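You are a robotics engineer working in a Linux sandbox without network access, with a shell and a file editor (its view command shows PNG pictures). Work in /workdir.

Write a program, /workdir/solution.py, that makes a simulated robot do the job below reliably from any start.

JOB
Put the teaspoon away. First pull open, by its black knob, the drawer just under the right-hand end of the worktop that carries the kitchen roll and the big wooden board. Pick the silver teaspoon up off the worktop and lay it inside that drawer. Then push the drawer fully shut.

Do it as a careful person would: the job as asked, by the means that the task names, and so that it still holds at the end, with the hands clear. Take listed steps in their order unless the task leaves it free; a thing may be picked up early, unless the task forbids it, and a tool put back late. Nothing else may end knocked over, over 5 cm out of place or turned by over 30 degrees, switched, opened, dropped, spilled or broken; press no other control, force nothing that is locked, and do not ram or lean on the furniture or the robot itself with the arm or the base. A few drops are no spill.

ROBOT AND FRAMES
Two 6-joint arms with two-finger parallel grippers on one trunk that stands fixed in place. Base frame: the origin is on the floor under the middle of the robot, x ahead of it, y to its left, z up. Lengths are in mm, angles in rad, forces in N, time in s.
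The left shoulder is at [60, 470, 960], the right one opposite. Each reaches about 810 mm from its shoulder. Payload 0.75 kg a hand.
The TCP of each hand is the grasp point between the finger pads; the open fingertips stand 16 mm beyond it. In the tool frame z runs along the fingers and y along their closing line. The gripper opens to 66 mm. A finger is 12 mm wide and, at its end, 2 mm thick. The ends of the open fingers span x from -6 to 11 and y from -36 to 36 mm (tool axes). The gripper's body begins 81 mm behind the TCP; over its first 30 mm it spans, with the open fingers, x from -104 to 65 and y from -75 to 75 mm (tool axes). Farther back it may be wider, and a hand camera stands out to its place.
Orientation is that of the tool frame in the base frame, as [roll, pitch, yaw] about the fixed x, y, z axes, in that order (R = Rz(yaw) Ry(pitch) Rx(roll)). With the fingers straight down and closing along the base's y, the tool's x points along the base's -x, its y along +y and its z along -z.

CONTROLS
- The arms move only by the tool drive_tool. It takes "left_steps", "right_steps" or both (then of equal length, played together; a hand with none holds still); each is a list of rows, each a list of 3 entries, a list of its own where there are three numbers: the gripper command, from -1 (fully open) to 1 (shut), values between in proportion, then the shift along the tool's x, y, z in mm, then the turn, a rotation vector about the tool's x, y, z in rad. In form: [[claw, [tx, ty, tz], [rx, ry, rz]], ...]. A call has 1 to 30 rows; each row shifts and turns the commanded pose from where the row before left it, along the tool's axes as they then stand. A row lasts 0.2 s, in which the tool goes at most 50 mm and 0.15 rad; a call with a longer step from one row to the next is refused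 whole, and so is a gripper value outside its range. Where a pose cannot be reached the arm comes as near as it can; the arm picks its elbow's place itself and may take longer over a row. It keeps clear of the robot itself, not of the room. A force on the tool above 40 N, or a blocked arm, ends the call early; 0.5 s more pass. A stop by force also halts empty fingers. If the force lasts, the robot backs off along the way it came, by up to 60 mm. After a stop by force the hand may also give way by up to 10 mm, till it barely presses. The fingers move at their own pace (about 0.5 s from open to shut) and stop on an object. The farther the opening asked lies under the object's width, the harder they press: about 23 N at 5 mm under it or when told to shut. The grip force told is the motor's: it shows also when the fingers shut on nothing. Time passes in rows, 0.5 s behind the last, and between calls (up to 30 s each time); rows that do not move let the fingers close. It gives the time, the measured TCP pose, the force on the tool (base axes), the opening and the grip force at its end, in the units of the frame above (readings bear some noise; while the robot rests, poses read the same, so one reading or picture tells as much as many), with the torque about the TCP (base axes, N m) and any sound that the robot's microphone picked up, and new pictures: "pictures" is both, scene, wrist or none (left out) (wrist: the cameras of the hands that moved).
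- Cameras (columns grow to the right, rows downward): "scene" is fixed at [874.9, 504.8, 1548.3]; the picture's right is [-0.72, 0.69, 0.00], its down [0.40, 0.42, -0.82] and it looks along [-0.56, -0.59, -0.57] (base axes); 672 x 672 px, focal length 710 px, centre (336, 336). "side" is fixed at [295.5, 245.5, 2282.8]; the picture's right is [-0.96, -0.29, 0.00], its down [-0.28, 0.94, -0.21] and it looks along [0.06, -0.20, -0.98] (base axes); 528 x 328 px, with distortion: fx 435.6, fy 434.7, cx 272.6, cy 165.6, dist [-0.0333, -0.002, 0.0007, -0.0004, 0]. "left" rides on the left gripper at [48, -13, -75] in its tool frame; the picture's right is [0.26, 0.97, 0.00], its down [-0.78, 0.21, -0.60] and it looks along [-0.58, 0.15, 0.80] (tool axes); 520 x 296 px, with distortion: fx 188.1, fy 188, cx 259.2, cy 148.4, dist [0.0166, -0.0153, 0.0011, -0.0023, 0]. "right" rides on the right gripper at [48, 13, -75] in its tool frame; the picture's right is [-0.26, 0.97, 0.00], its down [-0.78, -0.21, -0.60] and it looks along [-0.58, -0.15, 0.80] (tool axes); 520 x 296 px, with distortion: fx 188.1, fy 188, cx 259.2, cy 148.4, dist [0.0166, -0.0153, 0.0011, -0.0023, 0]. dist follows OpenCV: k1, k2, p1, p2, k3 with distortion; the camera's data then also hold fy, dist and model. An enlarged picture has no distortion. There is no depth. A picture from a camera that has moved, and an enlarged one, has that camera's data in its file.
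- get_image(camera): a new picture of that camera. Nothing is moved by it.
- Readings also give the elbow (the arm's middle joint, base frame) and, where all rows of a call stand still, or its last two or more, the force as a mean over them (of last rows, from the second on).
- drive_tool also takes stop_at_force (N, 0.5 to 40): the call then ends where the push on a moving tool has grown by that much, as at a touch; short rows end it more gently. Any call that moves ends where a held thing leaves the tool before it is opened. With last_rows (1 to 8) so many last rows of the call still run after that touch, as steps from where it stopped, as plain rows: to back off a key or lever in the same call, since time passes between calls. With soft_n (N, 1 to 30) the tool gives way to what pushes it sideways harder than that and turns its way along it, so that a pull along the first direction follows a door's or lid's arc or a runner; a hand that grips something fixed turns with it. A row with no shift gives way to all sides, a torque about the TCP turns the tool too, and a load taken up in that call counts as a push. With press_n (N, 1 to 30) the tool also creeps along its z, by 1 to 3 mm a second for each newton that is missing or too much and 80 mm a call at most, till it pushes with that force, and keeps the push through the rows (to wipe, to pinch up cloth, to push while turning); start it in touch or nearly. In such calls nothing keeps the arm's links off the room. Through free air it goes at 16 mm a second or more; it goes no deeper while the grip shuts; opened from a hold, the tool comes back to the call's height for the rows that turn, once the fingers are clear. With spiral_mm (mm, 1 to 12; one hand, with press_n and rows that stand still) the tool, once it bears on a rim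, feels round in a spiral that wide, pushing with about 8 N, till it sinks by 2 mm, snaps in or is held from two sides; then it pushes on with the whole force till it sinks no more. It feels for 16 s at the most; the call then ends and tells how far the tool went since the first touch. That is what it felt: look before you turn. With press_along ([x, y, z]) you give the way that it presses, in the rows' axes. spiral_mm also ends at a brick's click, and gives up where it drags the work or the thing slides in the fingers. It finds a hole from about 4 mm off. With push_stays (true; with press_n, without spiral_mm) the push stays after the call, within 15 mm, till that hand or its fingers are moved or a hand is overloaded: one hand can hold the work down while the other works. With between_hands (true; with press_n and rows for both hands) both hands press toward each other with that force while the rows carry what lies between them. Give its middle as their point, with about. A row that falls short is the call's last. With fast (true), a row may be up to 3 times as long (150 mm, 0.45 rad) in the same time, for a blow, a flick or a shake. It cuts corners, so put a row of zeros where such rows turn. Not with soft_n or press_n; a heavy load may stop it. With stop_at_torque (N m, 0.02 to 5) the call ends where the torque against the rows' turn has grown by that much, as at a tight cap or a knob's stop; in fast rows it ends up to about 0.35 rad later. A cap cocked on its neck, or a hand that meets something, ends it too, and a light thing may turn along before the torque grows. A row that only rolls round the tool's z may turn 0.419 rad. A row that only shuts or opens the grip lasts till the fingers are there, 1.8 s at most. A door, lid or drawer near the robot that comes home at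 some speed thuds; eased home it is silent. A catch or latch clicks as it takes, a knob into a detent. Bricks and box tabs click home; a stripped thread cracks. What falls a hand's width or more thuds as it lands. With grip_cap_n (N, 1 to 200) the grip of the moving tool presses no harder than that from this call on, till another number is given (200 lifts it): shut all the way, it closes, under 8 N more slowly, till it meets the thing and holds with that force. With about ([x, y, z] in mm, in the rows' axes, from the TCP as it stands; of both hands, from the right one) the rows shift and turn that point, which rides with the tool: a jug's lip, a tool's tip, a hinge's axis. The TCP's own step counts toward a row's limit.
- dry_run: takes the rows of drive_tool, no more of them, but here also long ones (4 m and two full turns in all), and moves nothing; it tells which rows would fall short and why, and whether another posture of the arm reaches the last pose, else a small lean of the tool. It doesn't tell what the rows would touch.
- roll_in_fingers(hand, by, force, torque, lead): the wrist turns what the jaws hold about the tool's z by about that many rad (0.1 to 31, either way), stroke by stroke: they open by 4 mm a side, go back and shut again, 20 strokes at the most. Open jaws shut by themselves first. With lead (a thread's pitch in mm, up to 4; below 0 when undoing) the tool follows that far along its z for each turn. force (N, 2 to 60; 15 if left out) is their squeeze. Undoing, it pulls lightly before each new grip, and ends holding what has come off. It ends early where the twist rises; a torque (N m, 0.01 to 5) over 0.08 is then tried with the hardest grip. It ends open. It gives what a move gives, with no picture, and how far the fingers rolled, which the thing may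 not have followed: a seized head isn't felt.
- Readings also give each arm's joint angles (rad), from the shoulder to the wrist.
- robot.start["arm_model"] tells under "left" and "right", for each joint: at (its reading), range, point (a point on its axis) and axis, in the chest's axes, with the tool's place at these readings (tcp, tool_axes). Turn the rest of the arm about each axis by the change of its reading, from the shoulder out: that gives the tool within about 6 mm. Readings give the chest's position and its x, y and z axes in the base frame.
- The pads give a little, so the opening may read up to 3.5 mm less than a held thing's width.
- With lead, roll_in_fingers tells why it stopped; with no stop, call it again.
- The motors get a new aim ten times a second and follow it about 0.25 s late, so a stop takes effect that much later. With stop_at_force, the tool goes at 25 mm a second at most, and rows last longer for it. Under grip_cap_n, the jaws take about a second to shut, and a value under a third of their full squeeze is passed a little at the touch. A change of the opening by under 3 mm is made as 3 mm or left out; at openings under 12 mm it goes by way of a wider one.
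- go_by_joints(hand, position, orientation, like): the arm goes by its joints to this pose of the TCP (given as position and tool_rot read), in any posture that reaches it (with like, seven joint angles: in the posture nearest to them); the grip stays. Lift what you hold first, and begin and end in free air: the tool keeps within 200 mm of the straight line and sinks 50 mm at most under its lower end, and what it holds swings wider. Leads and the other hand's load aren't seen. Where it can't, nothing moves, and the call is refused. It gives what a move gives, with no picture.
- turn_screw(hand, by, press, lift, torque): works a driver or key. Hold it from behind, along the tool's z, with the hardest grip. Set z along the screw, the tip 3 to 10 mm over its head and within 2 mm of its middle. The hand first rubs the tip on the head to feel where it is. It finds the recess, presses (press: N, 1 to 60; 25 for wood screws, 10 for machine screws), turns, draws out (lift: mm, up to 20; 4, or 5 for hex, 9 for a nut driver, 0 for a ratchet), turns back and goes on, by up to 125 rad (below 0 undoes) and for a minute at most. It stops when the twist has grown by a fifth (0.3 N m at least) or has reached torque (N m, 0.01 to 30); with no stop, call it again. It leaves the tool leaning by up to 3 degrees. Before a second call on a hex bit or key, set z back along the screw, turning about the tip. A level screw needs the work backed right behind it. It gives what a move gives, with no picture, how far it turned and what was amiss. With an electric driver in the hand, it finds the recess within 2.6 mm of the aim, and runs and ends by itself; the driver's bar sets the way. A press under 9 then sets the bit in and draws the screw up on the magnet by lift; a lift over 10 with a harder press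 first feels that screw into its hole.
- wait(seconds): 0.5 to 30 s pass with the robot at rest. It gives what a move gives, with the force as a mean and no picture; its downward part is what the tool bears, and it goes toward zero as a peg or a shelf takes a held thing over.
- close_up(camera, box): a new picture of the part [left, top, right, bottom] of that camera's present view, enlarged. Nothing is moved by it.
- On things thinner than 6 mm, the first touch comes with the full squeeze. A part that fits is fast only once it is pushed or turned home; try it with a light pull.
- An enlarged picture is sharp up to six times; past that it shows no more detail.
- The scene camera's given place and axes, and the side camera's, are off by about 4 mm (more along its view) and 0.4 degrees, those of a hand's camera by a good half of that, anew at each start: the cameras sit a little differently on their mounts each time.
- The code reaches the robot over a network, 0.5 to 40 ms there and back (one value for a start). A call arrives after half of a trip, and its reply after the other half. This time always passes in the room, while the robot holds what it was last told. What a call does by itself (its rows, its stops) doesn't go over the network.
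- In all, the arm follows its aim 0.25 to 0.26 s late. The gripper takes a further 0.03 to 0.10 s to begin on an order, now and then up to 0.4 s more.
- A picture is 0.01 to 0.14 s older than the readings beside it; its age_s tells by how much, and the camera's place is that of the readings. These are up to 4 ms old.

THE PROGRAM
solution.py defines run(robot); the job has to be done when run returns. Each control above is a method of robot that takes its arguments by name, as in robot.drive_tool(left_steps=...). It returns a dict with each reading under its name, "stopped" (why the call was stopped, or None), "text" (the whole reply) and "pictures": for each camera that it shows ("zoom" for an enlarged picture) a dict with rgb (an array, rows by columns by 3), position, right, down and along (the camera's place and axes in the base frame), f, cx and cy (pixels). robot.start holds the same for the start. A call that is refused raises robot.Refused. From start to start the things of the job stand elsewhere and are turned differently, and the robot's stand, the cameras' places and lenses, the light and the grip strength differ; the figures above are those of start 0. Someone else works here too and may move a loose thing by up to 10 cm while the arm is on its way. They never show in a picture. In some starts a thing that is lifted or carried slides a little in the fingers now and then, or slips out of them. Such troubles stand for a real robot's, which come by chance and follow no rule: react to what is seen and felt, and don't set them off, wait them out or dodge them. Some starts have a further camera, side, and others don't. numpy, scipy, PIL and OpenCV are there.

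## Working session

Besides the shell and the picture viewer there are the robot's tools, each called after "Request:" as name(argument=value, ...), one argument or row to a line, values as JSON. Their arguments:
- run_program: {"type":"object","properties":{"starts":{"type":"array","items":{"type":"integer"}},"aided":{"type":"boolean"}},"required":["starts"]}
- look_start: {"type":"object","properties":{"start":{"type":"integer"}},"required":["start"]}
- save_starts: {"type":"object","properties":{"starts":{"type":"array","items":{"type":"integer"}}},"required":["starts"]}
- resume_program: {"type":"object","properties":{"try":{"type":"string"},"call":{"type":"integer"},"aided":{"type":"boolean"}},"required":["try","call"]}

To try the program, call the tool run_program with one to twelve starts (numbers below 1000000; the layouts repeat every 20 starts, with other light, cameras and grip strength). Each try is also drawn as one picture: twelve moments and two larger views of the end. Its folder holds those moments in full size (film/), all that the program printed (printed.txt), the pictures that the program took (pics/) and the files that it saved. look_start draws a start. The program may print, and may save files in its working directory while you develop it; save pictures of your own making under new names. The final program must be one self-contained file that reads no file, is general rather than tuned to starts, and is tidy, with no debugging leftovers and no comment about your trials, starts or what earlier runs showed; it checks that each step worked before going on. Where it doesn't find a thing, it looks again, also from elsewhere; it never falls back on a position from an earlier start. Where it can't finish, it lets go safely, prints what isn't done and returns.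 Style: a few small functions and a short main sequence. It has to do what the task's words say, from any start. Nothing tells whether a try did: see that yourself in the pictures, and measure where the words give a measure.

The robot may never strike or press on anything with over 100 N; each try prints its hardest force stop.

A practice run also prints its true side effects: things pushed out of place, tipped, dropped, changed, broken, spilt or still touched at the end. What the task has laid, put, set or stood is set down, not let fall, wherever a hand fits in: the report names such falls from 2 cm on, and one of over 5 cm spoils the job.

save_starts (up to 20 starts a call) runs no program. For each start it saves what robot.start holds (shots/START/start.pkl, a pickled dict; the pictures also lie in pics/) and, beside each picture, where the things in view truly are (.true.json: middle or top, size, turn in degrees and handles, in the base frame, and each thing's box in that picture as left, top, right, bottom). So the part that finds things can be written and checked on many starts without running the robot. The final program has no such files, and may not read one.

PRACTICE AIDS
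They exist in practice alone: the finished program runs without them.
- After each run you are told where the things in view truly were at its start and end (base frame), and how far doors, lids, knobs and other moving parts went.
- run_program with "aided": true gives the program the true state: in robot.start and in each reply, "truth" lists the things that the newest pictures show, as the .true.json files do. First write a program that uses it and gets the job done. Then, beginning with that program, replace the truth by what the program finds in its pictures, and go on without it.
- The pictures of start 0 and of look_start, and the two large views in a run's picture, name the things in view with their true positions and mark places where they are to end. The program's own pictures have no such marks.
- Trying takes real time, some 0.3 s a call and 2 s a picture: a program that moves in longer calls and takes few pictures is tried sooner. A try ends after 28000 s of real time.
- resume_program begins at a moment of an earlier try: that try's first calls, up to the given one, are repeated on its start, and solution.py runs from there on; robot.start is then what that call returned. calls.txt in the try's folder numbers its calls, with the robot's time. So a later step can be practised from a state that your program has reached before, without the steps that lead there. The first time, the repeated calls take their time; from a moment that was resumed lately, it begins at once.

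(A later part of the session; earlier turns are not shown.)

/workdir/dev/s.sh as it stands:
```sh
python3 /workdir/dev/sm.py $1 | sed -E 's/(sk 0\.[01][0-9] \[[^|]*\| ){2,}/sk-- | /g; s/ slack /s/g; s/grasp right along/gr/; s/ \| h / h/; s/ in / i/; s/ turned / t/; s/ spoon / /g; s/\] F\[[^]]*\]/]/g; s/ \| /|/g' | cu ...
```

```bash
cd /workdir/dev && cat see.py; cat build.py; cat dbg.py
```

```text
import itertools

import cv2
import numpy as np
from scipy.spatial.transform import Rotation
UP=np.array([0,0,1.])
TOP, SLAB, KNOB_Z, END, EDGE = 910.0, 870.0, 785.0, 289.0, 8.0
NO_MATCH = (0, None, None)
def unit(v): return v/np.linalg.norm(v,axis=-1,keepdims=True)


def best_of(matches):
    return max(matches, key=lambda match: match[0])


def project(pic, points):
    """Pixel coordinates of base-frame points (NaN behind the camera)."""
    d = np.asarray(points, float) - pic["position"]
    depth = d @ pic["along"]
    depth = np.where(depth > 1, depth, np.nan)
    x, y = d @ pic["right"] / depth, d @ pic["down"] / depth
    if pic.get("dist") is not None:
        k1, k2, p1, p2, k3 = pic["dist"]
        r2 = np.minimum(x * x + y * y, 3)
        gain = 1 + r2 * (k1 + r2 * (k2 + r2 * k3))
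        x, y = x * gain + 2 * p1 * x * y + p2 * (r2 + 2 * x * x), y * gain + 2 * p2 * x * y + p1 * (r2 + 2 * y * y)
    return np.stack([pic["cx"] + pic["f"] * x, pic["cy"] + pic.get("fy", pic["f"]) * y], -1)

def sample(pic, points, image=None):
    """Values of a picture at a 2-D array of base-frame points, and which of them are in view."""
    image = pic["rgb"] if image is None else image
    px = np.nan_to_num(project(pic, points), nan=-9).clip(-9, 9999).astype(np.float32) - 0.5
    seen = (px > 0).all(-1) & (px < np.array(image.shape[1::-1]) - 1).all(-1)
    return cv2.remap(image.astype(np.float32), px[..., 0], px[..., 1], cv2.INTER_LINEAR, borderMode=cv2.BORDER_REPLICATE), seen

def lattice(origin, a, b, along_a, along_b):
    return origin + along_a[None, :, None] * a + along_b[:, None, None] * b

def blur(image, sigma):
    return cv2.GaussianBlur(image.astype(np.float32), (0, 0), sigma)

def warmth(rgb):
    return (rgb[..., 0] - rgb[..., 2]) / (rgb[..., 0] + rgb[..., 2] + 20)

def speckle(rgb):
    """How strongly a picture varies in every direction at once: high on the stone, low on plain things and edges."""
    gy, gx = np.gradient(blur(np.log(rgb.mean(-1) + 15), 1))
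    xx, yy, xy = blur(gx * gx, 2), blur(gy * gy, 2), blur(gx * gy, 2)
    weak, strong = (np.sqrt(np.abs(xx + yy + sign * np.hypot(xx - yy, 2 * xy))) for sign in (-1, 1))
    return weak - 0.15 * strong


def heading(angle):
    return np.stack([np.cos(angle), np.sin(angle), 0 * angle], -1)


def disc(size):
    return cv2.getStructuringElement(cv2.MORPH_ELLIPSE, (size, size))


def at_height(pic, points, z):
    """Where the camera's rays through these points meet the level z."""
    ray = points - pic["position"]
    return pic["position"] + ray * (z - pic["position"][2]) / ray[..., 2:]


def find_worktop(pic):
    """The stone top's front edge and right end: (place for the shut knob, outward direction), or None."""
    grid = lattice(UP * TOP, heading(0), heading(np.pi / 2), np.arange(200, 1200, 3.0), np.arange(-1000, 800, 3.0))
    rgb, seen = sample(pic, grid)
    warm = warmth(rgb)
    stone = blur(((speckle(rgb) - 0.003) / 0.005).clip(0, 1) * (warm < 0.22) * seen, 2) > 0.5
    count, labels, stats, _ = cv2.connectedComponentsWithStats(cv2.morphologyEx(np.uint8(stone), cv2.MORPH_OPEN, disc(15)))
    if count < 2 or stats[1:, -1].max() < 2500:
        return None
    stone = labels == 1 + stats[1:, -1].argmax()
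    wood = np.uint8(blur(warm, 0.7) > 0.3)
    rim = (wood > cv2.erode(wood, disc(3))) & (cv2.dilate(np.uint8(stone), disc(13)) > 0) & seen
    gy, gx = np.gradient(blur(wood, 2))
    points, facing = at_height(pic, grid[rim], SLAB), np.arctan2(gy, gx)[rim]
    on_edge = np.zeros(len(points), bool)
    for angle in np.radians(np.arange(90, 270, 0.5)):
        offset = np.where(np.cos(facing - angle) > 0.9, points @ heading(angle), np.nan)
        votes, bins = np.histogram(offset, np.arange(-900, -150, 2.0))
        near = np.abs(offset - bins[np.convolve(votes, np.ones(3), "same").argmax()] - 1) < 4
        on_edge = max(on_edge, near, key=np.sum)
    if on_edge.sum() < 35:
        return None
    dx, dy, x, y = cv2.fitLine(points[on_edge, :2].astype(np.float32), cv2.DIST_HUBER, 1, 0.01, 0.001).ravel()
    n = np.array([dy, -dx, 0.0]) * np.sign(dx * y - dy * x)
    u = np.cross(UP, n)
    front = n * (np.array([x, y, 0]) @ n)
    top = grid[stone]
    depth = ((front - top) @ n) // 9
    rough = np.percentile([(top[depth == row] @ u).max() for row in range(2, 30) if (depth == row).any()], 70)
    across = rough + np.arange(-55, 55, 1.0)
    level = TOP - 3 if pic["position"] @ u < rough else SLAB
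    rgb, seen = sample(pic, lattice(front + UP * level, u, n, across, np.arange(-330, -10, 2.0)))
    change = np.linalg.norm(np.gradient(cv2.GaussianBlur(np.log(rgb + 15), (0, 0), 0.8, sigmaY=4), axis=1), axis=-1)
    end = across[(np.sqrt(change.clip(0, 0.15)) * seen).sum(0).argmax()]
    return front + u * (end - END) - n * EDGE + UP * KNOB_Z, n


def spoon_parts():
    """Points of the handle and of the bowl in the spoon's own frame, each with the bare strip around it."""
    x = np.arange(-68, 20, 2.0)
    z = np.interp(x, [-70, -62, -50, -10, 10, 24], [2.5, 1.5, 2.5, 10, 13, 13])
    half = np.interp(x, [-70, -30, 20], [4.3, 3.5, 1.5])
    turn = np.linspace(-2.6, 2.6, 40)
    strip = lambda offsets: np.vstack([np.c_[x, y, z] for y in offsets])
    ring = lambda a, b: np.c_[46.5 + a * np.cos(turn), b * np.sin(turn), 10 + 0 * turn]
    end = np.array([[-80, y, 2] for y in np.linspace(-4, 4, 12)])
    return [(strip([-half, 0 * half, half]), np.vstack([strip([-half - 6, half + 6]), end])),
            (np.vstack([ring(23, 14), ring(20, 11), ring(13, 7)]), ring(31, 22))]


def crispness(pic):
    """The finest detail of an enlarged picture; the stone has none, polished metal has much."""
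    light = np.log(pic["rgb"].astype(np.float32) + 25)
    fine = blur(np.linalg.norm(blur(light, 0.9) - blur(light, 1.7), axis=-1), 1.5)
    return (np.log(fine / np.median(fine) + 1e-3) / np.log(5)).clip(0, 1)


def mean_under(image, offsets):
    """For every pixel, the mean of the image at these offsets from it."""
    kernel = np.zeros((141, 141), np.float32)
    cols, rows = (offsets + 70).round().astype(int).clip(0, 140).T
    np.add.at(kernel, (rows, cols), 1 / len(offsets))
    return cv2.filter2D(image.astype(np.float32), -1, kernel, borderType=cv2.BORDER_CONSTANT)


def find_spoon(pic, middle, reach, turns=np.radians(np.arange(0, 360, 4)), allowed=lambda points: True):
    """The best match for the spoon lying level with middle and within reach of it: (score, middle, yaw)."""
    step = 1.5
    span = np.arange(-reach - 100, reach + 100, step)
    grid = lattice(middle, heading(0), heading(np.pi / 2), span, span)
    rgb, seen = sample(pic, grid)
    inside = (np.linalg.norm(grid - middle, axis=-1) < reach) & seen & allowed(grid)
    if not inside.any():
        return NO_MATCH
    crisp = sample(pic, grid, crispness(pic))[0] * seen
    tint = blur(np.log(rgb + 15), 1.5)
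    tint -= np.median(tint[inside], 0)
    unlike_ground = np.abs(tint.mean(-1)) / 0.6 + np.abs(tint[..., 0] - tint[..., 2]) / 0.35 - 0.6
    busy = np.maximum(crisp, unlike_ground.clip(0, 1) * seen)
    matches = []
    for yaw in turns:
        axes, score = np.array([heading(yaw), heading(yaw + np.pi / 2), UP]), inside
        for part in spoon_parts():
            metal, ground = ((at_height(pic, middle + points @ axes, middle[2]) - middle)[:, :2] / step for points in part)
            score = score * np.sqrt((mean_under(crisp, metal) - mean_under(busy, ground)).clip(0))
        at = np.unravel_index(score.argmax(), score.shape)
        matches.append((score[at], grid[at], yaw))
    return best_of(matches)


KNOB = np.array([(-24, 7.5), (-21, 4.5), (-8, 4.5), (-3, 14), (2, 15), (8, 11), (10, 3)])
PLATE = np.array([(12, 14), (28, 7), (42, 5), (54, 10), (64, 3), (71, 7), (79.5, 0)])


def knob_shapes(n, with_plate):
    """Convex pieces of the knob, and of its back plate, as points around the knob's middle."""
    u = np.cross(UP, n)
    turn = np.linspace(0, 2 * np.pi, 24)[:, None]
    rings = [out * n + radius * (np.cos(turn) * u + np.sin(turn) * UP) for out, radius in KNOB]
    outline = np.vstack([PLATE[::-1] * (-1, 1), PLATE])
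    bars = [np.array([x * u + sign * half * UP + KNOB[0, 0] * n for sign in (-1, 1)]) for x, half in outline]
    rows = [rings, bars] if with_plate else [rings[1:]]
    return [np.vstack(pair) for row in rows for pair in zip(row, row[1:])]


def find_knob(pic, guess, n, reach, depths=(0,), rolls=(0,)):
    """The best match for the black knob within reach of the line of sight to guess: (score, place)."""
    step, half = 0.6, 130
    eye = pic["position"]
    sight, distance = unit(guess - eye), np.linalg.norm(guess - eye)
    a = unit(np.cross(sight, UP))
    b = np.cross(sight, a)
    span = step * np.arange(-half - reach // step, half + reach // step + 1)
    grid = lattice(guess, a, b, span, span)
    rgb, seen = sample(pic, grid)
    if not seen.any():
        return 0, guess
    red = (rgb[..., 0] - rgb[..., 2]).clip(0)
    dark = np.where(seen, 1 / (1 + (red / (0.3 * np.percentile(red[seen], 75) + 1)) ** 2), 0.5).astype(np.float32)
    pieces, matches = knob_shapes(n, len(depths) > 1), []
    for depth, roll in itertools.product(depths, rolls):
        shape, axes = np.zeros((2 * half + 1,) * 2, np.uint8), Rotation.from_rotvec(roll * sight).as_matrix() @ np.c_[a, b]
        for piece in pieces:
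            rays = piece + (distance + depth) * sight
            flat = rays @ axes * distance / (rays @ sight)[:, None] / step + half
            cv2.fillConvexPoly(shape, cv2.convexHull(np.int32(flat * 16)), 1, shift=4)
        kernel = blur(shape, 1) - blur(shape, 6)
        score = cv2.matchTemplate(dark, 2 * kernel / np.abs(kernel).sum(), cv2.TM_CCORR)
        row, col = np.unravel_index(score.argmax(), score.shape)
        matches.append((score.max(), eye + (distance + depth) * unit(grid[row + half, col + half] - eye)))
    return best_of(matches)


def find_beaker(pic, room):
    """Where the orange beaker stands on the worktop (room coordinates), or None."""
    grid = lattice(room.place(0, 0, TOP), room.u, room.n, np.arange(-100, END, 3.0), np.arange(-400, 0, 3.0))
    rgb, seen = sample(pic, grid)
    inside = grid[cv2.erode(np.uint8((warmth(rgb) > 0.3) & seen), disc(13), borderValue=0) > 0]
    if not len(inside):
        return None
    distance = np.linalg.norm(inside - pic["position"], axis=-1)
    return room.local(inside[distance < distance.min() + 10].mean(0))[:2]
import sys,re
see=open('see.py').read();plan=open('plan.py').read();act=open('act.py').read()
plan=plan.replace('import numpy as np\n','').replace('from see import *\n','')
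s=see+plan+act
if 'final' in sys.argv: s=''.join(l for l in s.splitlines(True) if not l.rstrip().endswith('#D'))
else: s+='\n\n'+open('dbg.py').read()
open('../solution.py','w').write(s)
import pickle
LOG = []
TRACE = []
np.set_printoptions(precision=2, suppress=True, linewidth=200)
def keep(cam, pic):
    LOG.append(dict(cam=cam, pic=pic, at=len(TRACE)))
def say(*a):
    line = ' '.join(str(x) for x in a)
    TRACE.append('## ' + line)
def trace(arm):
    r = arm.reply; h = arm.hand; room = NOTE.get('room')
    tr = ' '.join('%s' % (t['now'] if 'drawer' in t['name'] else (room.local(np.array(t['centre'])).round() if room else '', t['yaw'], t['tilt'])) if 'drawer' in t['name'] else 'spoon %s %s %s' % (room.local(np.array(t['centre'])).round() if room else '', t['yaw'], t['tilt']) for t in r.get('truth') or [] if t['name'] in ('cutlery drawer', 'teaspoon'))
    F = np.array(r[h + '_contact_force'])
    TRACE.append('%5.1f %s %s F%s w%.1f g%.0f q%s %s %s | %s' % (r['time_s'], h[0], (room.local(arm.p) if room else arm.p).round(), (F @ room.axes if room else F).round(), arm.width, r[h + '_grasp_force'], np.array(r[h + '_joint angles'])[[0, 1, 3, 4, 5, 6]], r.get('heard', ''), ('STOP ' + r['stopped'][:110]) if r.get('stopped') else '', tr))
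def finish():
    open('trace.txt', 'w').write('\n'.join(TRACE) + '\n')
    pickle.dump(LOG, open('log.pkl', 'wb'))
```

```bash
cd /workdir/dev && cat plan.py
```

```text
import numpy as np
from see import *
SIDE = {"left": -1, "right": 1}
UPPER, FORE, HAND, CRANK = 305.9, 300.0, 200.0, 0.1974
LOW = np.array([-3.05, -1.81, 0.2, -3.05, 0.15, -3.05])
HIGH = np.array([3.05, 1.22, 3.1, 3.05, 2.19, 3.05])
TABLE = [((-240, -600, 0), (170, 600, 833))]
FLOOR = 736.0
FRONT, FREE = -10.5, 20.0
FINGERTIP, SPOON_IN_HAND = np.array([5, 0, 16.0]), np.array([0, 0, 6.0])
NOTE = {}  #D


def dot(a, b):
    return (a * b).sum(-1)


def shoulder(hand):
    return np.array([60, -470 * SIDE[hand], 960.0])


def frame(y, z):
    return np.stack([np.cross(y, z), y, z], -1)


def joints(hand, p, R):
    """Joint angles for tool poses, with the wrist's place and the forearm's direction."""
    y, z = R[..., 1], R[..., 2]
    wrist = p - HAND * z - shoulder(hand)
    span = np.linalg.norm(wrist, axis=-1)
    waist = np.arctan2(wrist[..., 1], wrist[..., 0])
    upper = np.arccos(wrist[..., 2] / span) - np.arccos(np.clip((UPPER**2 + span**2 - FORE**2) / (2 * UPPER * span), -1, 1))
    elbow = np.arccos(np.clip((span**2 - UPPER**2 - FORE**2) / (2 * UPPER * FORE), -1, 1))
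    outward = np.stack([np.cos(waist), np.sin(waist), 0 * waist], -1)
    side = np.cross(UP, outward)
    forearm = np.sin(upper + elbow)[..., None] * outward + np.cos(upper + elbow)[..., None] * UP
    below = np.cross(side, forearm)
    twist = np.arctan2(dot(z, side), dot(z, below))
    hinge = np.cos(twist)[..., None] * side - np.sin(twist)[..., None] * below
    roll = np.arctan2(dot(y, np.cross(z, hinge)), dot(y, hinge))
    bend = np.arccos(np.clip(dot(z, forearm), -1, 1))
    sign = SIDE[hand]
    return np.stack([sign * waist, upper - CRANK, elbow + CRANK, sign * twist, bend, sign * roll], -1), wrist, forearm


def box_points(low, high, counts):
    return np.stack(np.meshgrid(*map(np.linspace, low, high, counts)), -1).reshape(-1, 3)


GRIPPER = np.vstack([box_points((-22, -45, -50), (27, 45, -50), (2, 3, 1)),
                     box_points((-25, -75, -100), (28, 75, -72), (2, 5, 2)),
                     box_points((-104, -23, -160), (-55, 23, -100), (2, 2, 2)),
                     box_points((64, -22, -88), (64, 22, -66), (1, 2, 2)),
                     box_points((-24, -24, -220), (24, 24, -130), (2, 2, 3))])


def distance_to(boxes, points):
    """Least distance from a set of points to any of the boxes (negative inside one)."""
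    least = np.inf
    for low, high in boxes:
        excess = np.maximum(low - points, points - high)
        least = np.minimum(least, (np.linalg.norm(excess.clip(0), axis=-1) + excess.max(-1).clip(None, 0)).min(-1))
    return least


class Room:
    """The cabinet's frame: u to the right along its front, n out of it, the shut knob at u = n = 0."""

    def __init__(self, knob, n):
        self.n, self.u = n, np.cross(UP, n)
        self.origin, self.axes = knob * (1, 1, 0), np.c_[self.u, n, UP]
        self.opening, self.beaker = 0.0, None

    def place(self, u, n, z):
        return self.origin + self.axes @ (u, n, z)

    def local(self, points):
        return (points - self.origin) @ self.axes

    def on_stone(self, points):
        u, n, _ = np.moveaxis(self.local(points), -1, 0)
        return (u > -125) & (u < END - 20) & (n > -340) & (n < EDGE)

    def in_gap(self, points):
        u, n, _ = np.moveaxis(self.local(points), -1, 0)
        return (abs(u) < 230) & (n > EDGE) & (n < self.opening - 32)

    def gap_middle(self):
        return self.place(0, (EDGE + self.opening - 32) / 2, FLOOR)

    def boxes(self, opening):
        """Slab, cabinet, board, the things along the wall, the drawer's walls and the beaker."""
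        boxes = [((-1500, -600, SLAB), (END, EDGE, TOP)), ((-1500, -600, 0), (260, -15, SLAB)),
                 ((-1500, -600, TOP), (-140, -60, 952)), ((-140, -600, TOP), (260, -370, 1260)),
                 ((-245, opening - 32, 710), (245, opening - 10, 860)),
                 ((-245, 0, 710), (245, opening - 10, FLOOR)), ((-245, 0, 710), (-232, opening, 855)), ((232, 0, 710), (245, opening, 855))]
        if self.beaker is not None:
            boxes.append(((*(self.beaker - 32), TOP), (*(self.beaker + 32), 995)))
        return boxes

    def slack(self, hand, p, R, opening):
        """How far poses are from a collision and from the arm's limits, in mm or the like."""
        q, wrist, forearm = joints(hand, p, R)
        limits = np.minimum(400 * np.minimum(q - LOW, HIGH - q).min(-1), 1.5 * (604 - np.linalg.norm(wrist, axis=-1)))
        gripper = p[..., None, :] + GRIPPER @ np.swapaxes(R, -1, -2)
        bone = (shoulder(hand) + wrist)[..., None, :] - forearm[..., None, :] * np.linspace(30, FORE, 7)[:, None]
        gaps = [np.minimum(distance_to(self.boxes(opening), self.local(points)), distance_to(TABLE, points)) - radius
                for points, radius in ((gripper, 0), (bone, 25))]
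        return np.minimum(limits, np.minimum(*gaps))


def choices(*ranges):
    """Every combination of the given values, one column array for each range."""
    return [axis.reshape(-1, 1) for axis in np.meshgrid(*ranges)]


def between(start, end, count):
    """Evenly spaced poses on the straight way from start to end, the end included."""
    (p, R), (end_p, end_R) = start, end
    turn = Rotation.from_matrix(R.T @ end_R).as_rotvec()
    return [(p + part * (end_p - p), R @ Rotation.from_rotvec(part * turn).as_matrix()) for part in np.arange(1, count + 1) / count]


def around_knob(room, knob, R):
    """Where the tool is when the fingertips touch the drawer's front on either side of the knob."""
    return knob + FRONT * room.n - R @ FINGERTIP


def on_knob(room, hand, opening, R):
    return around_knob(room, room.place(0, opening, KNOB_Z), R)


def on_panel(room, hand, opening, R):
    return around_knob(room, room.place(130 * SIDE[hand], opening, KNOB_Z), R)


def way_in(room, hand, p, R):
    """A place in front of a pose at the drawer, and one high above that."""
    before = p + R @ (10, 0, -85)
    return before, before + 360 * UP - 40 * unit((before - shoulder(hand)) * (1, 1, 0))


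def plan_stroke(room, goal, contact, hands):
    """The hand and tool axes that move the drawer farthest toward goal: (hand, axes, opening reached), or None."""
    yaw, pitch = choices(np.radians(np.arange(-51, 52, 3.0)), np.radians(np.arange(3, 40, 3.0)))
    z = np.cos(pitch) * (np.sin(yaw) * room.u - np.cos(yaw) * room.n) - np.sin(pitch) * UP
    R = frame(unit(np.cross(room.n, z)), z)
    best = (-np.inf, None)
    for hand in hands:
        awkward = 50 * np.hypot(yaw + 0.6 * SIDE[hand], pitch - 0.26)[:, 0]
        awkward += 600 * (0.4 - joints(hand, contact(room, hand, room.opening, R), R)[0][:, 4]).clip(0)
        slack = np.inf
        for opening in np.linspace(room.opening, goal, 10):
            p = contact(room, hand, opening, R)
            before, above = way_in(room, hand, p, R)
            way = np.min([room.slack(hand, before + part * (above - before), R, opening) for part in (0, 0.4, 1)], 0)
            slack = np.minimum(slack, room.slack(hand, p, R, opening))
            if opening == room.opening:
                slack = np.minimum(slack, way)
            elif opening == goal or abs(opening - goal) > 55:
                least = np.minimum(slack, way)
                merit = abs(opening - room.opening) + 12 * least.clip(None, 20) - awkward
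                at = merit.argmax()
                if least[at] > -5 and merit[at] > best[0]:
                    best = (merit[at], (hand, R[at], opening))
                    NOTE['stroke'] = '%s %.0f->%.0f slack %.0f %s' % (hand, room.opening, opening, least[at], np.degrees([yaw[at, 0], pitch[at, 0]]).round())  #D
    return best[1]


def widest_opening(room):
    """How far the drawer can come out before its front nears the robot's own table."""
    corner = min(room.place(side, -10, 0)[0] for side in (-245, 245))
    return min(285, (corner - TABLE[0][1][0] - 8) / -room.n[0])


def on_handle(middle, yaw, along):
    return middle + along * heading(yaw) + UP * np.interp(along, [-50, -10, 10], [2.5, 10, 13])


def plan_grasp(room, middle, yaw):
    """How to take the spoon: (hand, tool axes, place along the spoon, the spoon's direction in the tool), or None."""
    along, lean, aside, skew, flip = choices([-25.0, -12, 0, 10], np.radians(np.arange(0, 49, 3)), np.radians(np.arange(-45, 46, 15)),
                                             np.radians(np.arange(-20, 21, 10)), [-1, 1])
    best = (-np.inf, None)
    for hand in SIDE:
        x, y, _ = middle - shoulder(hand)
        z = np.sin(lean) * heading(np.arctan2(y, x) + aside[:, 0]) - np.cos(lean) * UP
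        direction = heading(yaw + skew[:, 0])
        R = frame(flip * unit(np.cross(z, direction)), z)
        p = on_handle(middle, yaw, along) - R @ SPOON_IN_HAND
        slack = np.min([room.slack(hand, p - back * z, R, room.opening) for back in (0, 40, 80, 130)], 0)
        awkward = (lean + 1.5 * np.abs(R[:, 2, 1:2]) + 0.7 * np.abs(skew) + np.abs(along + 5) / 100)[:, 0]
        awkward += (np.abs(joints(hand, p, R)[0][:, 5]) - 1.8).clip(0)
        merit = slack.clip(None, 12) + 0.7 * slack.clip(None, 28) - 15 * awkward
        at = merit.argmax()
        if slack[at] > 2 and merit[at] > best[0]:
            best = (merit[at], (hand, R[at], along[at, 0], direction[at] @ R[at]))
            NOTE['grasp'] = '%s along %.0f slack %.0f lean,aside,skew,tilt,pitch %s' % (hand, along[at, 0], slack[at], np.degrees([lean[at, 0], aside[at, 0], skew[at, 0], np.arcsin(R[at, 2, 1]), np.arcsin(z[at] @ direction[at])]).round())  #D
    return best[1]


def plan_rest(room, hand, direction, way_round):
    """A pose in the open drawer with the held spoon level and the gripper in the middle of the gap: (merit, pose)."""
    across, turn, flip = choices(np.arange(-60, 141, 20.0), way_round + np.radians(np.arange(-15, 16, 5)), [-1, 1])
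    level = np.cos(turn) * room.u + np.sin(turn) * room.n
    R = frame(flip * np.cross(UP, level), level) @ frame(np.array([0, 1.0, 0]), direction).T
    p = room.gap_middle() + 10 * UP + across * room.u - R @ SPOON_IN_HAND
    slack = np.min([room.slack(hand, p + rise * UP, R, room.opening) for rise in (0, 50, 100, 150, 220)], 0)
    merit = np.where(R[:, 2, 2] < 0, slack.clip(None, 30) - np.abs(across[:, 0] - 80) / 20 - 5 * np.abs(np.sin(turn[:, 0])), -np.inf)
    at = merit.argmax()
    NOTE['rest'] = 'u %.0f turn %.0f slack %.0f' % (across[at, 0], np.degrees(turn[at, 0]), slack[at])  #D
    return merit[at], (p[at], R[at])


def plan_laying(room, hand, start, direction):
    """The lowest clear way from over the worktop to the spoon's rest in the drawer, as a list of poses to pass."""
    best = (-np.inf, None)
    for way_round in (0, np.pi):
        rest_merit, end = plan_rest(room, hand, direction, way_round)
        turning = [start] + between(start, end, 2)
        for height, inward, turned in itertools.product(TOP + np.array([55, 80, 120, 170]), (0, 40, 80), (0, 1, 2)):
            lifted = np.r_[start[0][:2], height] - inward * unit((start[0] - shoulder(hand)) * (1, 1, 0))
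            over = np.r_[end[0][:2], height]
            way = [(lifted, start[1]), (over, turning[turned][1]), (over, end[1])]
            p, R = map(np.array, zip(*[pose for a, b in zip([start] + way, way) for pose in between(a, b, 10)]))
            slack = room.slack(hand, p, R, room.opening).min()
            merit = min(slack, 22) + rest_merit - (height - TOP) / 20 - inward / 40 + turned / 2
            merit -= 2 * Rotation.from_matrix(start[1].T @ end[1]).magnitude()
            if merit > best[0]:  #D
                NOTE['lay'] = NOTE['rest'] + ' | h %.0f in %.0f turned %d slack %.0f rot %.1f' % (height - TOP, inward, turned, slack, Rotation.from_matrix(start[1].T @ end[1]).magnitude())  #D
            best = max(best, (merit, way + [end]), key=lambda found: found[0])
    return best[1]


def lookout(hand, aim):
    """A pose above the worktop from which the hand camera overlooks the place aim."""
    ahead = unit((aim - shoulder(hand)) * (1, 1, 0))
    return shoulder(hand) + 450 * ahead + 170 * UP, frame(np.cross(UP, ahead), unit(0.25 * ahead - UP))
```

```bash
cd /workdir/dev && cat tr.sh; wc -l ../runs/035_start16/trace.txt; tail -22 ../runs/035_start16/trace.txt | cut -c1-200
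```

```text
#!/bin/bash
# usage: tr.sh RUN FROMTIME TOTIME
f=$(ls -d /workdir/runs/$1*/ | head -1)trace.txt
awk -v a=${2:-0} -v b=${3:-9999} '/^##/{if(t>=a&&t<=b)print;next}{t=$1;if(t>=a&&t<=b)print}' $f | sed -E 's/stopped in row ([0-9]+) \((left|right) hand\)://; s/\(the readings.*\|/|/; s/ +/ /g; s/\. / /g; s/\.\]/]/g; s/\[ /[/g' | cut -c1-${4:-200}
107 ../runs/035_start16/trace.txt
115.6 r [ 80. 107. 766.] F[-0.  1.  8.] w4.5 g34 q[ 0.85  0.69  1.56 -0.01  0.76  0.07]   | 239.2 spoon [ 77. 115. 755.] -139.0 27
## touch [-0.5  0.3 14.1]
116.5 r [ 80. 107. 766.] F[ 3. -1.  9.] w30.4 g0 q[ 0.85  0.69  1.56 -0.01  0.76  0.07]   | 239.2 spoon [ 75. 118. 743.] -140.0 13
121.5 r [ 81. 104. 954.] F[ 1. -1. -8.] w30.4 g0 q[ 0.85  0.45  1.3  -0.01  1.31  0.08]   | 239.2 spoon [ 75. 118. 743.] -140.0 13
123.6 r [ 112.  102. 1132.] F[ 1. -1. -8.] w30.4 g0 q[ 0.85  0.08  1.29 -0.01  1.32  0.08]   | 239.2 spoon [ 75. 118. 743.] -140.0 13
125.2 r [ 426.  -67. 1107.] F[-8. -5.  6.] w30.4 g0 q[ 0.03 -0.49  1.88 -0.    1.76  0.  ]   | 239.2 spoon [ 75. 118. 743.] -140.0 13
126.8 r [ 576. -130. 1107.] F[-1. -5.  3.] w30.4 g0 q[-0.8  -0.5   1.89  0.    1.77  0.  ]   | 239.2 spoon [ 75. 118. 743.] -140.0 13
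## drawer spoon 0.68 [ 77. 123.] 220.0
## stroke left 238->0 slack 22 [ 6. 24.]
134.2 l [-249.  628. 1106.] F[ 3.  4. -5.] w53.8 g0 q[-0.17 -0.51  1.89  0.    1.77 -0.  ]   | 239.2 spoon [ 75. 118. 743.] -140.0 13
136.8 l [-136.  357. 1190.] F[-3.  2.  6.] w53.8 g0 q[ 0.46 -0.48  1.99  0.69  0.65  2.61]   | 239.2 spoon [ 75. 118. 743.] -140.0 13
140.4 l [-136.  317.  828.] F[1. 7. 9.] w0.0 g25 q[0.52 0.45 2.46 2.71 0.94 0.37]   | 239.2 spoon [ 75. 118. 743.] -140.0 13
141.1 l [-139.  316.  829.] F[4. 6. 8.] w0.0 g26 q[0.5  0.46 2.46 2.7  0.95 0.37]   | 239.2 spoon [ 75. 118. 743.] -140.0 13
142.8 l [-133.  269.  790.] F[1. 8. 8.] w0.0 g25 q[0.56 0.65 2.26 2.76 0.95 0.34]   | 239.2 spoon [ 75. 118. 743.] -140.0 13
147.3 l [-134.   36.  785.] F[-1. 23. 10.] w0.0 g26 q[0.67 1.07 1.17 2.44 0.32 0.84]   | 32.0 spoon [ 74. -90. 743.] -140.0 13
153.4 l [-132.    2.  783.] F[0. 9. 2.] w0.0 g26 q[0.68 1.2  0.89 1.95 0.22 1.33] click STOP stopped in row 28 (left hand): the force on the tool changed by as much as was asked; the commanded pose no
## home 15 True
155.1 l [-140.   77.  811.] F[ -2. -19. -11.] w0.0 g26 q[0.64 0.89 1.43 2.43 0.36 0.82]   | 0.0 spoon [  74. -122.  743.] -140.0 13
158.8 l [-140.  119. 1186.] F[ 1. -3. -9.] w0.0 g25 q[0.62 0.32 1.11 0.44 0.63 2.91]   | 0.0 spoon [  74. -122.  743.] -140.0 13
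161.7 l [-242.  609. 1106.] F[-8. -8.  5.] w0.0 g26 q[-0.08 -0.48  1.88 -0.    1.77  0.01]   | 0.0 spoon [  74. -122.  743.] -140.0 13
163.2 l [-290.  744. 1106.] F[-8. -1.  2.] w0.0 g26 q[-0.79 -0.49  1.88 -0.    1.77 -0.  ]   | 0.0 spoon [  74. -122.  743.] -140.0 13
## scene knob 0.38 [  0.   0. 785.]
```

Request:
run_program(
  starts=[0,31,40,3],
  aided=true,
)

```text
start 0: the program ran to its end; ended at 196 s after 98 calls; force stops 1, the hardest at 44 N; side effects: none; picture: runs/036_start0/film.png
truly, at the start (base frame, mm): cutlery drawer middle [745.0, -272.0, 763.0], slid to 0.0 (shut 0.0, open 410.0); teaspoon middle [598.0, -169.0, 917.0], turned 12.0 degrees; magnetic planner middle [-40.0, -988.0, 1070.0], turned 135.0 degrees
truly, at the end (base frame, mm): cutlery drawer middle [745.0, -272.0, 763.0], slid to 0.0 (shut 0.0, open 410.0); teaspoon middle [626.0, -286.0, 743.0], turned 55.0 degrees; toddler beaker middle [525.0, -355.0, 953.0], turned -135.0 degrees
truly, parts that move: cutlery drawer slides from 0 (shut) to 410 (open) mm: 0 at the start, 0 to 276.6 on the way, 0 at the end; cereal cupboard door turns from 0 (shut) to 100 (open) degrees: 0 at the start, 0 to 0 on the way, 0 at the end

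start 31: the program ran to its end; ended at 13 s after 10 calls; force stops 0; side effects: none; picture: runs/036_start31/film.png
truly, at the start (base frame, mm): cutlery drawer middle [745.0, -272.0, 763.0], slid to 0.0 (shut 0.0, open 410.0); teaspoon middle [576.0, -240.0, 917.0], turned -165.0 degrees; toddler beaker middle [619.0, -371.0, 953.0], turned -135.0 degrees
truly, at the end (base frame, mm): cutlery drawer middle [745.0, -272.0, 763.0], slid to 0.0 (shut 0.0, open 410.0); teaspoon middle [576.0, -240.0, 917.0], turned -165.0 degrees; toddler beaker middle [619.0, -371.0, 953.0], turned -135.0 degrees
truly, parts that move: cutlery drawer slides from 0 (shut) to 410 (open) mm: 0 at the start, 0 to 0 on the way, 0 at the end
Not done: it found no way there; nothing moved

start 40: the program ran to its end; ended at 475 s after 296 calls; force stops 24, the hardest at 56 N; side effects: none; picture: runs/036_start40/film.png
truly, at the start (base frame, mm): cutlery drawer middle [745.0, -272.0, 763.0], slid to 0.0 (shut 0.0, open 410.0); teaspoon middle [598.0, -169.0, 917.0], turned 12.0 degrees; magnetic planner middle [-40.0, -988.0, 1070.0], turned 135.0 degrees
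truly, at the end (base frame, mm): cutlery drawer middle [745.0, -272.0, 763.0], slid to 0.0 (shut 0.0, open 410.0); teaspoon middle [598.0, -169.0, 917.0], turned 12.0 degrees; toddler beaker middle [525.0, -355.0, 953.0], turned -135.0 degrees
truly, parts that move: cutlery drawer slides from 0 (shut) to 410 (open) mm: 0 at the start, 0 to 9.4 on the way, 0 at the end; cereal cupboard door turns from 0 (shut) to 100 (open) degrees: 0 at the start, 0 to 0 on the way, 0 at the end
Not done: the drawer did not open far enough

start 3: the program ran to its end; ended at 139 s after 69 calls; force stops 1, the hardest at 40 N; side effects: none; picture: runs/036_start3/film.png
truly, at the start (base frame, mm): cutlery drawer middle [710.0, -165.0, 763.0], slid to 0.0 (shut 0.0, open 410.0); teaspoon middle [628.0, -199.0, 917.0], turned -14.0 degrees; magnetic planner middle [-75.0, -882.0, 1070.0], turned 135.0 degrees
truly, at the end (base frame, mm): cutlery drawer middle [710.0, -165.0, 763.0], slid to 0.0 (shut 0.0, open 410.0); teaspoon middle [633.0, -147.0, 743.0], turned 47.0 degrees; magnetic planner middle [-75.0, -882.0, 1070.0], turned 135.0 degrees
truly, parts that move: cutlery drawer slides from 0 (shut) to 410 (open) mm: 0 at the start, 0 to 284.7 on the way, 0 at the end; cereal cupboard door turns from 0 (shut) to 100 (open) degrees: 0 at the start, 0 to 0 on the way, 0 at the end; utensil drawer slides from 0 (shut) to 410 (open) mm: 0 at the start, 0 to 0 on the way, 0 at the end
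```

```bash
cd /workdir/dev; ./s.sh 036 700; cat ../runs/036_start31/calls.txt | cut -c1-300; cat ../runs/036_start31/trace.txt | cut -c1-200
```

```text
036_start0 sk 0.52 [-0.8 0.3/0.0|right 0->190s20 [-39 18]|hk 47 27 38 43|w26.2 [0.2 -4.3 11.6]|lean -0.18 1.3/1.6|!F 44 N|tug 12 23.7/22.8|follow 44.7/44.5|pull 176.9/178.7|sk 0.58 [-1.4 178.9/178.7|left 179->285s31 [33 15]|hk 44 41 49|w26.5 [0.9 4.6 7.2]|pull 278.0/276.2|sk 0.46 [-1.5 276.7/276.6|scene 0.59 [29 -37] 12.0|gr 0s30 [18 -15 0 1 18]|hs 0.53 [9.5 -1 0 ] 0.0 |hs 0.56 [-1 0.5 0 ] 0.0 |down [2.5 -0 5.9] w32.1 [ 25 -39 917.] 12.0 0|lay u 80 turn 180s43 h55 i40 t2s25 rot 0.6|touch [-0.4 -0.4 -0.2] w1.9 [ 87 127 747.] 51.0 94|drawer 0.44 [91 132] 224.0|left 277->61s22 [9 24]|sk 0.55 [-0.8 70.4/70.5|right 70->0s20 [-33 18]|home 15 True/-0.0|sk 0.52 [0 0/0.0 
036_start3 sk 0.35 [3.2 2.3/0.0|left 0->285s23 [33 15]|hk 52 39 44|!F 40 N|w25.5 [2.3 2.3 10.1]|lean -0.20 0.0/0.4|tug 12 27.9/28.1|pull 284.0/283.2|sk 0.43 [1.6 283.1/283.7|scene 0.64 [83 -179] 344.0|gr -12s7 [27 -45 0 -1 27]|hs 0.50 [-14.5 -14.5 0 ] -4.0 |hs 0.53 [-1 -1 0] 0.0 |down [2.8 -1.7 6.8] w31.1 [ 95 -188 917.] -14.0 0|lay u 80 turn 180s45 h55 i80 t2s16 rot 1.1|touch [-0.9 -0 3.6] w6.3 [ 53 136 744.] 47.0 13|drawer 0.59 [-181 177] 56.0|left 283->0s20 [21 21]|home 15 True/0.0|sk 0.34 [0 0/0.0 
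036_start31 sk 0.49 [-0.3 1/0.0|right 0->190s20 [-39 18] 
036_start40 sk 0.48 [1.6 -0.6/0.0|right 0->158s20 [-39 18]|hk 48 33 41 40 42|w26.9 [-1.4 -0.8 7.7]|lean -0.20 1.3/1.5|!F 54 N|tug 12 0.4/0.0|hk 29 32 43 43 43|w26.9 [-0.7 -1.3 6.9]|lean -0.20 1.6/1.5|!F 48 N|tug 18 0.9/0.3|hk 28 31 43 42 41|w27.3 [-0.2 -0.5 5.7]|lean -0.20 1.4/1.3|!F 51 N|tug 24 0.6/0.0|hk 28 32 43 43 41|w26.5 [1.2 -1 4.3]|lean -0.20 1.1/1.4|!F 48 N|tug 24 1.1/0.5|sk 0.48 [0.2 0.6/0.5|right 1->159s20 [-39 18]|hk 48 31 40 42 42|w26.5 [0.7 -0.3 3.9]|lean -0.20 1.2/1.4|!F 49 N|tug 12 10.0/9.4|follow 2.5/2.2|hk 26 38 33 35 42 44|w26.9 [-2.3 -1.1 8 ]|lean -0.20 1.1/1.4|!F 49 N|tug 18 1.1/0.8|hk 30 32 43|w26.5 [0.3 0 4.2]|lean -0.20 1.1/1.5|!F 47 N|tug 24 1.3/0.6|hk 28 31 44 43 43
1 1.2 s drive_tool
2 1.9 s drive_tool
3 3.7 s go_by_joints
4 5.5 s go_by_joints
5 7.2 s go_by_joints
6 8.9 s go_by_joints
7 8.9 s get_image
8 9.1 s close_up
9 12.8 s go_by_joints
  0.0 l [ 280.   78. 1074.] F[ 0. -1.  0.] w65.9 g0 q[1.06 0.34 1.06 0.   1.76 1.06]   | 0.0 spoon  -165.0 0
  0.0 r [ 287. -208. 1154.] F[ 0. -0. -1.] w65.9 g0 q[0.86 0.01 1.24 0.   1.9  0.85]   | 0.0 spoon  -165.0 0
  1.2 l [ 272.   92. 1119.] F[ 5. -8. -0.] w65.9 g0 q[1.06 0.23 1.07 0.   1.75 1.06]   | 0.0 spoon  -165.0 0
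  1.9 r [ 287. -208. 1154.] F[-1.  0. -1.] w65.9 g0 q[0.85 0.01 1.24 0.   1.9  0.85]   | 0.0 spoon  -165.0 0
  3.7 l [ 262.  443. 1107.] F[11. -2.  6.] w65.9 g0 q[ 0.14 -0.49  1.88 -0.    1.76  0.01]   | 0.0 spoon  -165.0 0
  5.5 l [ 202.  615. 1106.] F[7. 6. 5.] w65.9 g0 q[-0.79 -0.49  1.88 -0.    1.77  0.  ]   | 0.0 spoon  -165.0 0
  7.2 r [ 262. -464. 1107.] F[9. 2. 8.] w65.9 g0 q[ 0.03 -0.49  1.88 -0.    1.77  0.  ]   | 0.0 spoon  -165.0 0
  8.9 r [ 202. -614. 1107.] F[ 7. -5.  8.] w65.9 g0 q[-0.79 -0.49  1.88 -0.    1.77  0.  ]   | 0.0 spoon  -165.0 0
## scene knob 0.49 [ -0.3   1.  785. ]
## stroke right 0->190 slack 20 [-39.  18.]
 12.8 r [ 468.    0. 1106.] F[-5. -6.  4.] w65.9 g0 q[ 0.09 -0.49  1.88  0.    1.77  0.  ]   | 0.0 spoon [ 95. -70. 917.] -165.0 0
```

```bash
cd /workdir/dev && cat v.py; python3 v.py 036_start3
```

```text
import sys
from lib import *
L=pickle.load(open(glob.glob('/workdir/runs/%s*/log.pkl'%sys.argv[1])[0],'rb'))
if len(sys.argv)==2: print([(i,l['cam'],l['at']) for i,l in enumerate(L)])
else:
    ims=[L[int(i)]['pic']['rgb'] for i in sys.argv[2].split(',')]
    w=int(sys.argv[3]) if len(sys.argv)>3 else 520
    ims=[cv2.resize(i,(w,int(w*i.shape[0]/i.shape[1])),interpolation=cv2.INTER_AREA) for i in ims]
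    save('a.png',tile(ims,min(len(ims),max(1,1100//w))))
[(0, 'scene', 8), (1, 'scene', 8)]
```

```bash
cd /workdir/dev && sed -i "s#glob.glob('/workdir/runs/%s\*/log.pkl'%sys.argv\[1\])\[0\]#sorted(glob.glob('/workdir/runs/%s*/log.pkl'%sys.argv[1]),key=len)[0]#" v.py && python3 v.py 036_start3
```

```text
[(0, 'scene', 7), (1, 'scene', 7), (2, 'left', 12), (3, 'left', 14), (4, 'left', 16), (5, 'scene', 30), (6, 'scene', 31), (7, 'scene', 31), (8, 'scene', 31), (9, 'scene', 31), (10, 'scene', 31), (11, 'scene', 31), (12, 'right', 37), (13, 'right', 39), (14, 'scene', 66), (15, 'scene', 78)]
```

```bash
cd /workdir/dev && python3 v.py 036_start3 6,14 550
```

```text
(no output)
```

View /workdir/dev/a.png

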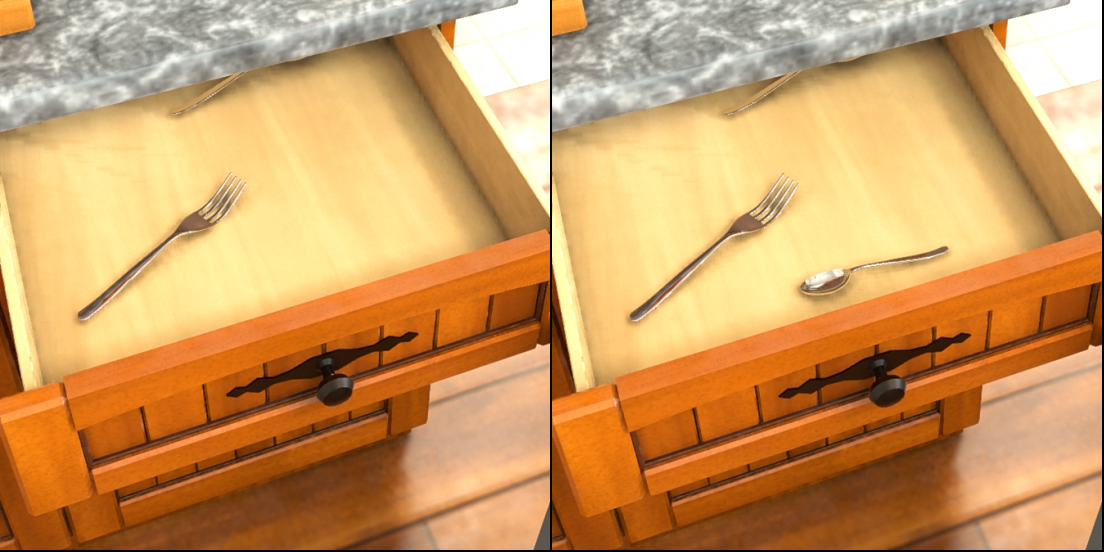

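```bash
cd /workdir/dev && grep -l "press_n" *.py; grep -h "press_n" e*.py x*.py act_v1.py | cut -c1-220; ./tr.sh 036_start40 20 30 170; ./tr.sh 036_start40 88 104 170; grep -n "^## \(stroke\|tug\|follow\)" ../runs/036_start40/trace.txt | cut -c1-60 | tr '\n' '|'
```

```text
act.py
act_v1.py
e3.py
x3.py
        r=a.read(robot.drive_tool(right_steps=[[1,[0,0,0],[0,0,0]]]*15,press_n=30,press_along=(a.R.T@n).tolist(),soft_n=3));rep('press',r)
            arm.play([(arm.p,arm.R)]*3,press_n=3,press_along=(-UP@arm.R).tolist());print(arm.reply['text'][:420] if k==0 else '')
            arm.play([(arm.p,arm.R)]*3,press_n=3,press_along=(-UP@arm.R).tolist());print(arm.reply['text'][:420] if k==0 else '')
            self.play([(self.p, self.R)] * rows, press_n=2, press_along=(-UP @ self.R).tolist())
 20.6 r [4 45 788] F[19 -1 9] w53.8 g0 q[0.91 1.07 1.24 -1.7 0.96 0.32] | 0.0 spoon [40 -39 917] 12.0 0
## hand knob 0.33 [-5.8 8.7 788.8] tool [18.1 -4.9 33 ]
 22.1 r [1 29 787] F[5 1 1] w53.8 g0 q[0.88 1.07 1.23 -1.72 0.93 0.32] | 0.0 spoon [40 -39 917] 12.0 0
## hand knob 0.41 [-4.1 10.2 788.1] tool [9.9 -3.3 16.8]
 23.3 r [1 30 787] F[-12 1 -4] w53.8 g0 q[0.88 1.07 1.23 -1.72 0.93 0.32] | 0.0 spoon [40 -39 917] 12.0 0
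## hand knob 0.40 [-4.1 10.2 788.1] tool [10.2 -3.3 16.9]
 24.4 r [4 30 783] F[-15 1 -8] w53.8 g0 q[0.88 1.07 1.25 -1.73 0.93 0.33] | 0.0 spoon [40 -39 917] 12.0 0
## hand knob 0.42 [-5.8 9.4 787.7] tool [9.1 -8.5 19.8]
 27.1 r [4 15 782] F[-11 6 -10] w53.8 g0 q[0.85 1.07 1.26 -1.77 0.9 0.35] | -0.0 spoon [40 -39 917] 12.0 0
 28.5 r [0 14 790] F[-11 0 0] w26.9 g33 q[0.84 1.06 1.26 -1.78 0.9 0.34] | 0.0 spoon [40 -39 917] 12.0 0
## held 26.9 tool [-1.4 -0.8 7.7]
 91.9 r [478 -1 1106] F[-5 -5 5] w53.8 g0 q[0.09 -0.49 1.88 0 1.77 0 ] | 0.5 spoon [40 -39 917] 12.0 0
 94.0 r [105 65 1169] F[16 -3 -6] w53.8 g0 q[0.99 0.2 1.4 -1.22 1.12 -0.51] | 0.5 spoon [40 -39 917] 12.0 0
 97.5 r [62 62 822] F[13 -3 7] w53.8 g0 q[0.96 0.85 1.59 -1.76 1 0.47] | 0.5 spoon [40 -39 917] 12.0 0
 98.2 r [62 61 818] F[14 -3 8] w53.8 g0 q[0.96 0.86 1.59 -1.76 1 0.48] | 0.5 spoon [40 -39 917] 12.0 0
## hand knob 0.48 [-5.4 12.5 788.6] tool [-21.3 -4.9 85.8]
101.7 r [1 46 792] F[19 -1 9] w53.8 g0 q[0.91 1.07 1.23 -1.71 0.96 0.33] | 0.5 spoon [40 -39 917] 12.0 0
## hand knob 0.31 [-5.7 9.3 788.7] tool [19.3 -0 32.5]
103.2 r [-1 30 791] F[-6 2 1] w53.8 g0 q[0.88 1.07 1.22 -1.72 0.94 0.31] | 0.5 spoon [40 -39 917] 12.0 0
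## hand knob 0.40 [-3.7 10.3 788.1] tool [10.8 1.7 17.3]
9:## stroke right 0->158 slack 20 [-39.  18.]|29:## tug 12 0.4|47:## tug 18 0.9|65:## tug 24 0.6|83:## tug 24 1.1|92:## stroke right 1->159 slack 20 [-39.  18.]|112:## tug 12 10.0|114:## follow 2.5|134:## tug 18 1.1|148:## tug 24 1.3|166:## tug 24 0.7|175:## stroke right -0->158 slack 20 [-39.  18.]|191:## tug 12 1.8|209:## tug 18 0.7|227:## tug 24 1.0|245:## tug 24 8.5|247:## follow 2.5|256:## stroke right -0->158 slack 20 [-39.  18.]|276:## tug 12 0.6|294:## tug 18 0.8|312:## tug 24 1.1|326:## tug 24 0.4|335:## stroke right -0->158 slack 20 [-39.  18.]|355:## tug 12 0.6|373:## tug 18 1.4|391:## tug 24 0.5|409:## tug 24 1.2|418:## stroke right -0->158 slack 20 [-39.  18.]|434:## tug 12 2.0|448:## tug 18 0.8|462:## tug 24 1.1|476:## tug 24 0.5|
```

```bash
cd /workdir/runs; ls | tr '\n' ' ' | cut -c1-3000
```

```text
003_start0 004_start0 004_start6 005_start0 005_start21 005_start6 005_start8 006_start1 006_start11 006_start20 006_start31 006_start40 006_start60 006_start7 007_start0 007_start31 007_start40 008_start0 008_start10 008_start13 008_start17 008_start25 008_start26 008_start31 008_start5 009_start31 009_start40 010_start0 010_start31 010_start40 011_start31 012_start31 013_start0 013_start31 013_start40 014_start31 014_start40 015_start31 015_start40 016_start31 016_start40 017_start31 017_start40 018_start0 018_start40 019_start40 020_start100 020_start101 020_start111 020_start120 020_start140 020_start41 020_start51 020_start61 020_start71 020_start80 020_start81 020_start91 021_start0 021_start1 021_start10 021_start11 021_start2 021_start3 021_start4 021_start5 021_start6 021_start7 021_start8 021_start9 022_start12 023_start13 023_start14 023_start15 023_start16 023_start17 023_start18 023_start19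 023_start20 023_start21 023_start26 023_start27 023_start29 024_start0 025_start0 026_start0 027_start0 027_start31 027_start40 028_start0 029_start0 030_start0 031_start1 031_start2 031_start3 032_start10 032_start11 032_start12 032_start5 032_start6 032_start7 032_start8 032_start9 033_start5 034_start13 034_start14 034_start15 034_start16 034_start17 034_start18 034_start19 034_start6 035_start16 036_start0 036_start3 036_start31 036_start40 
```

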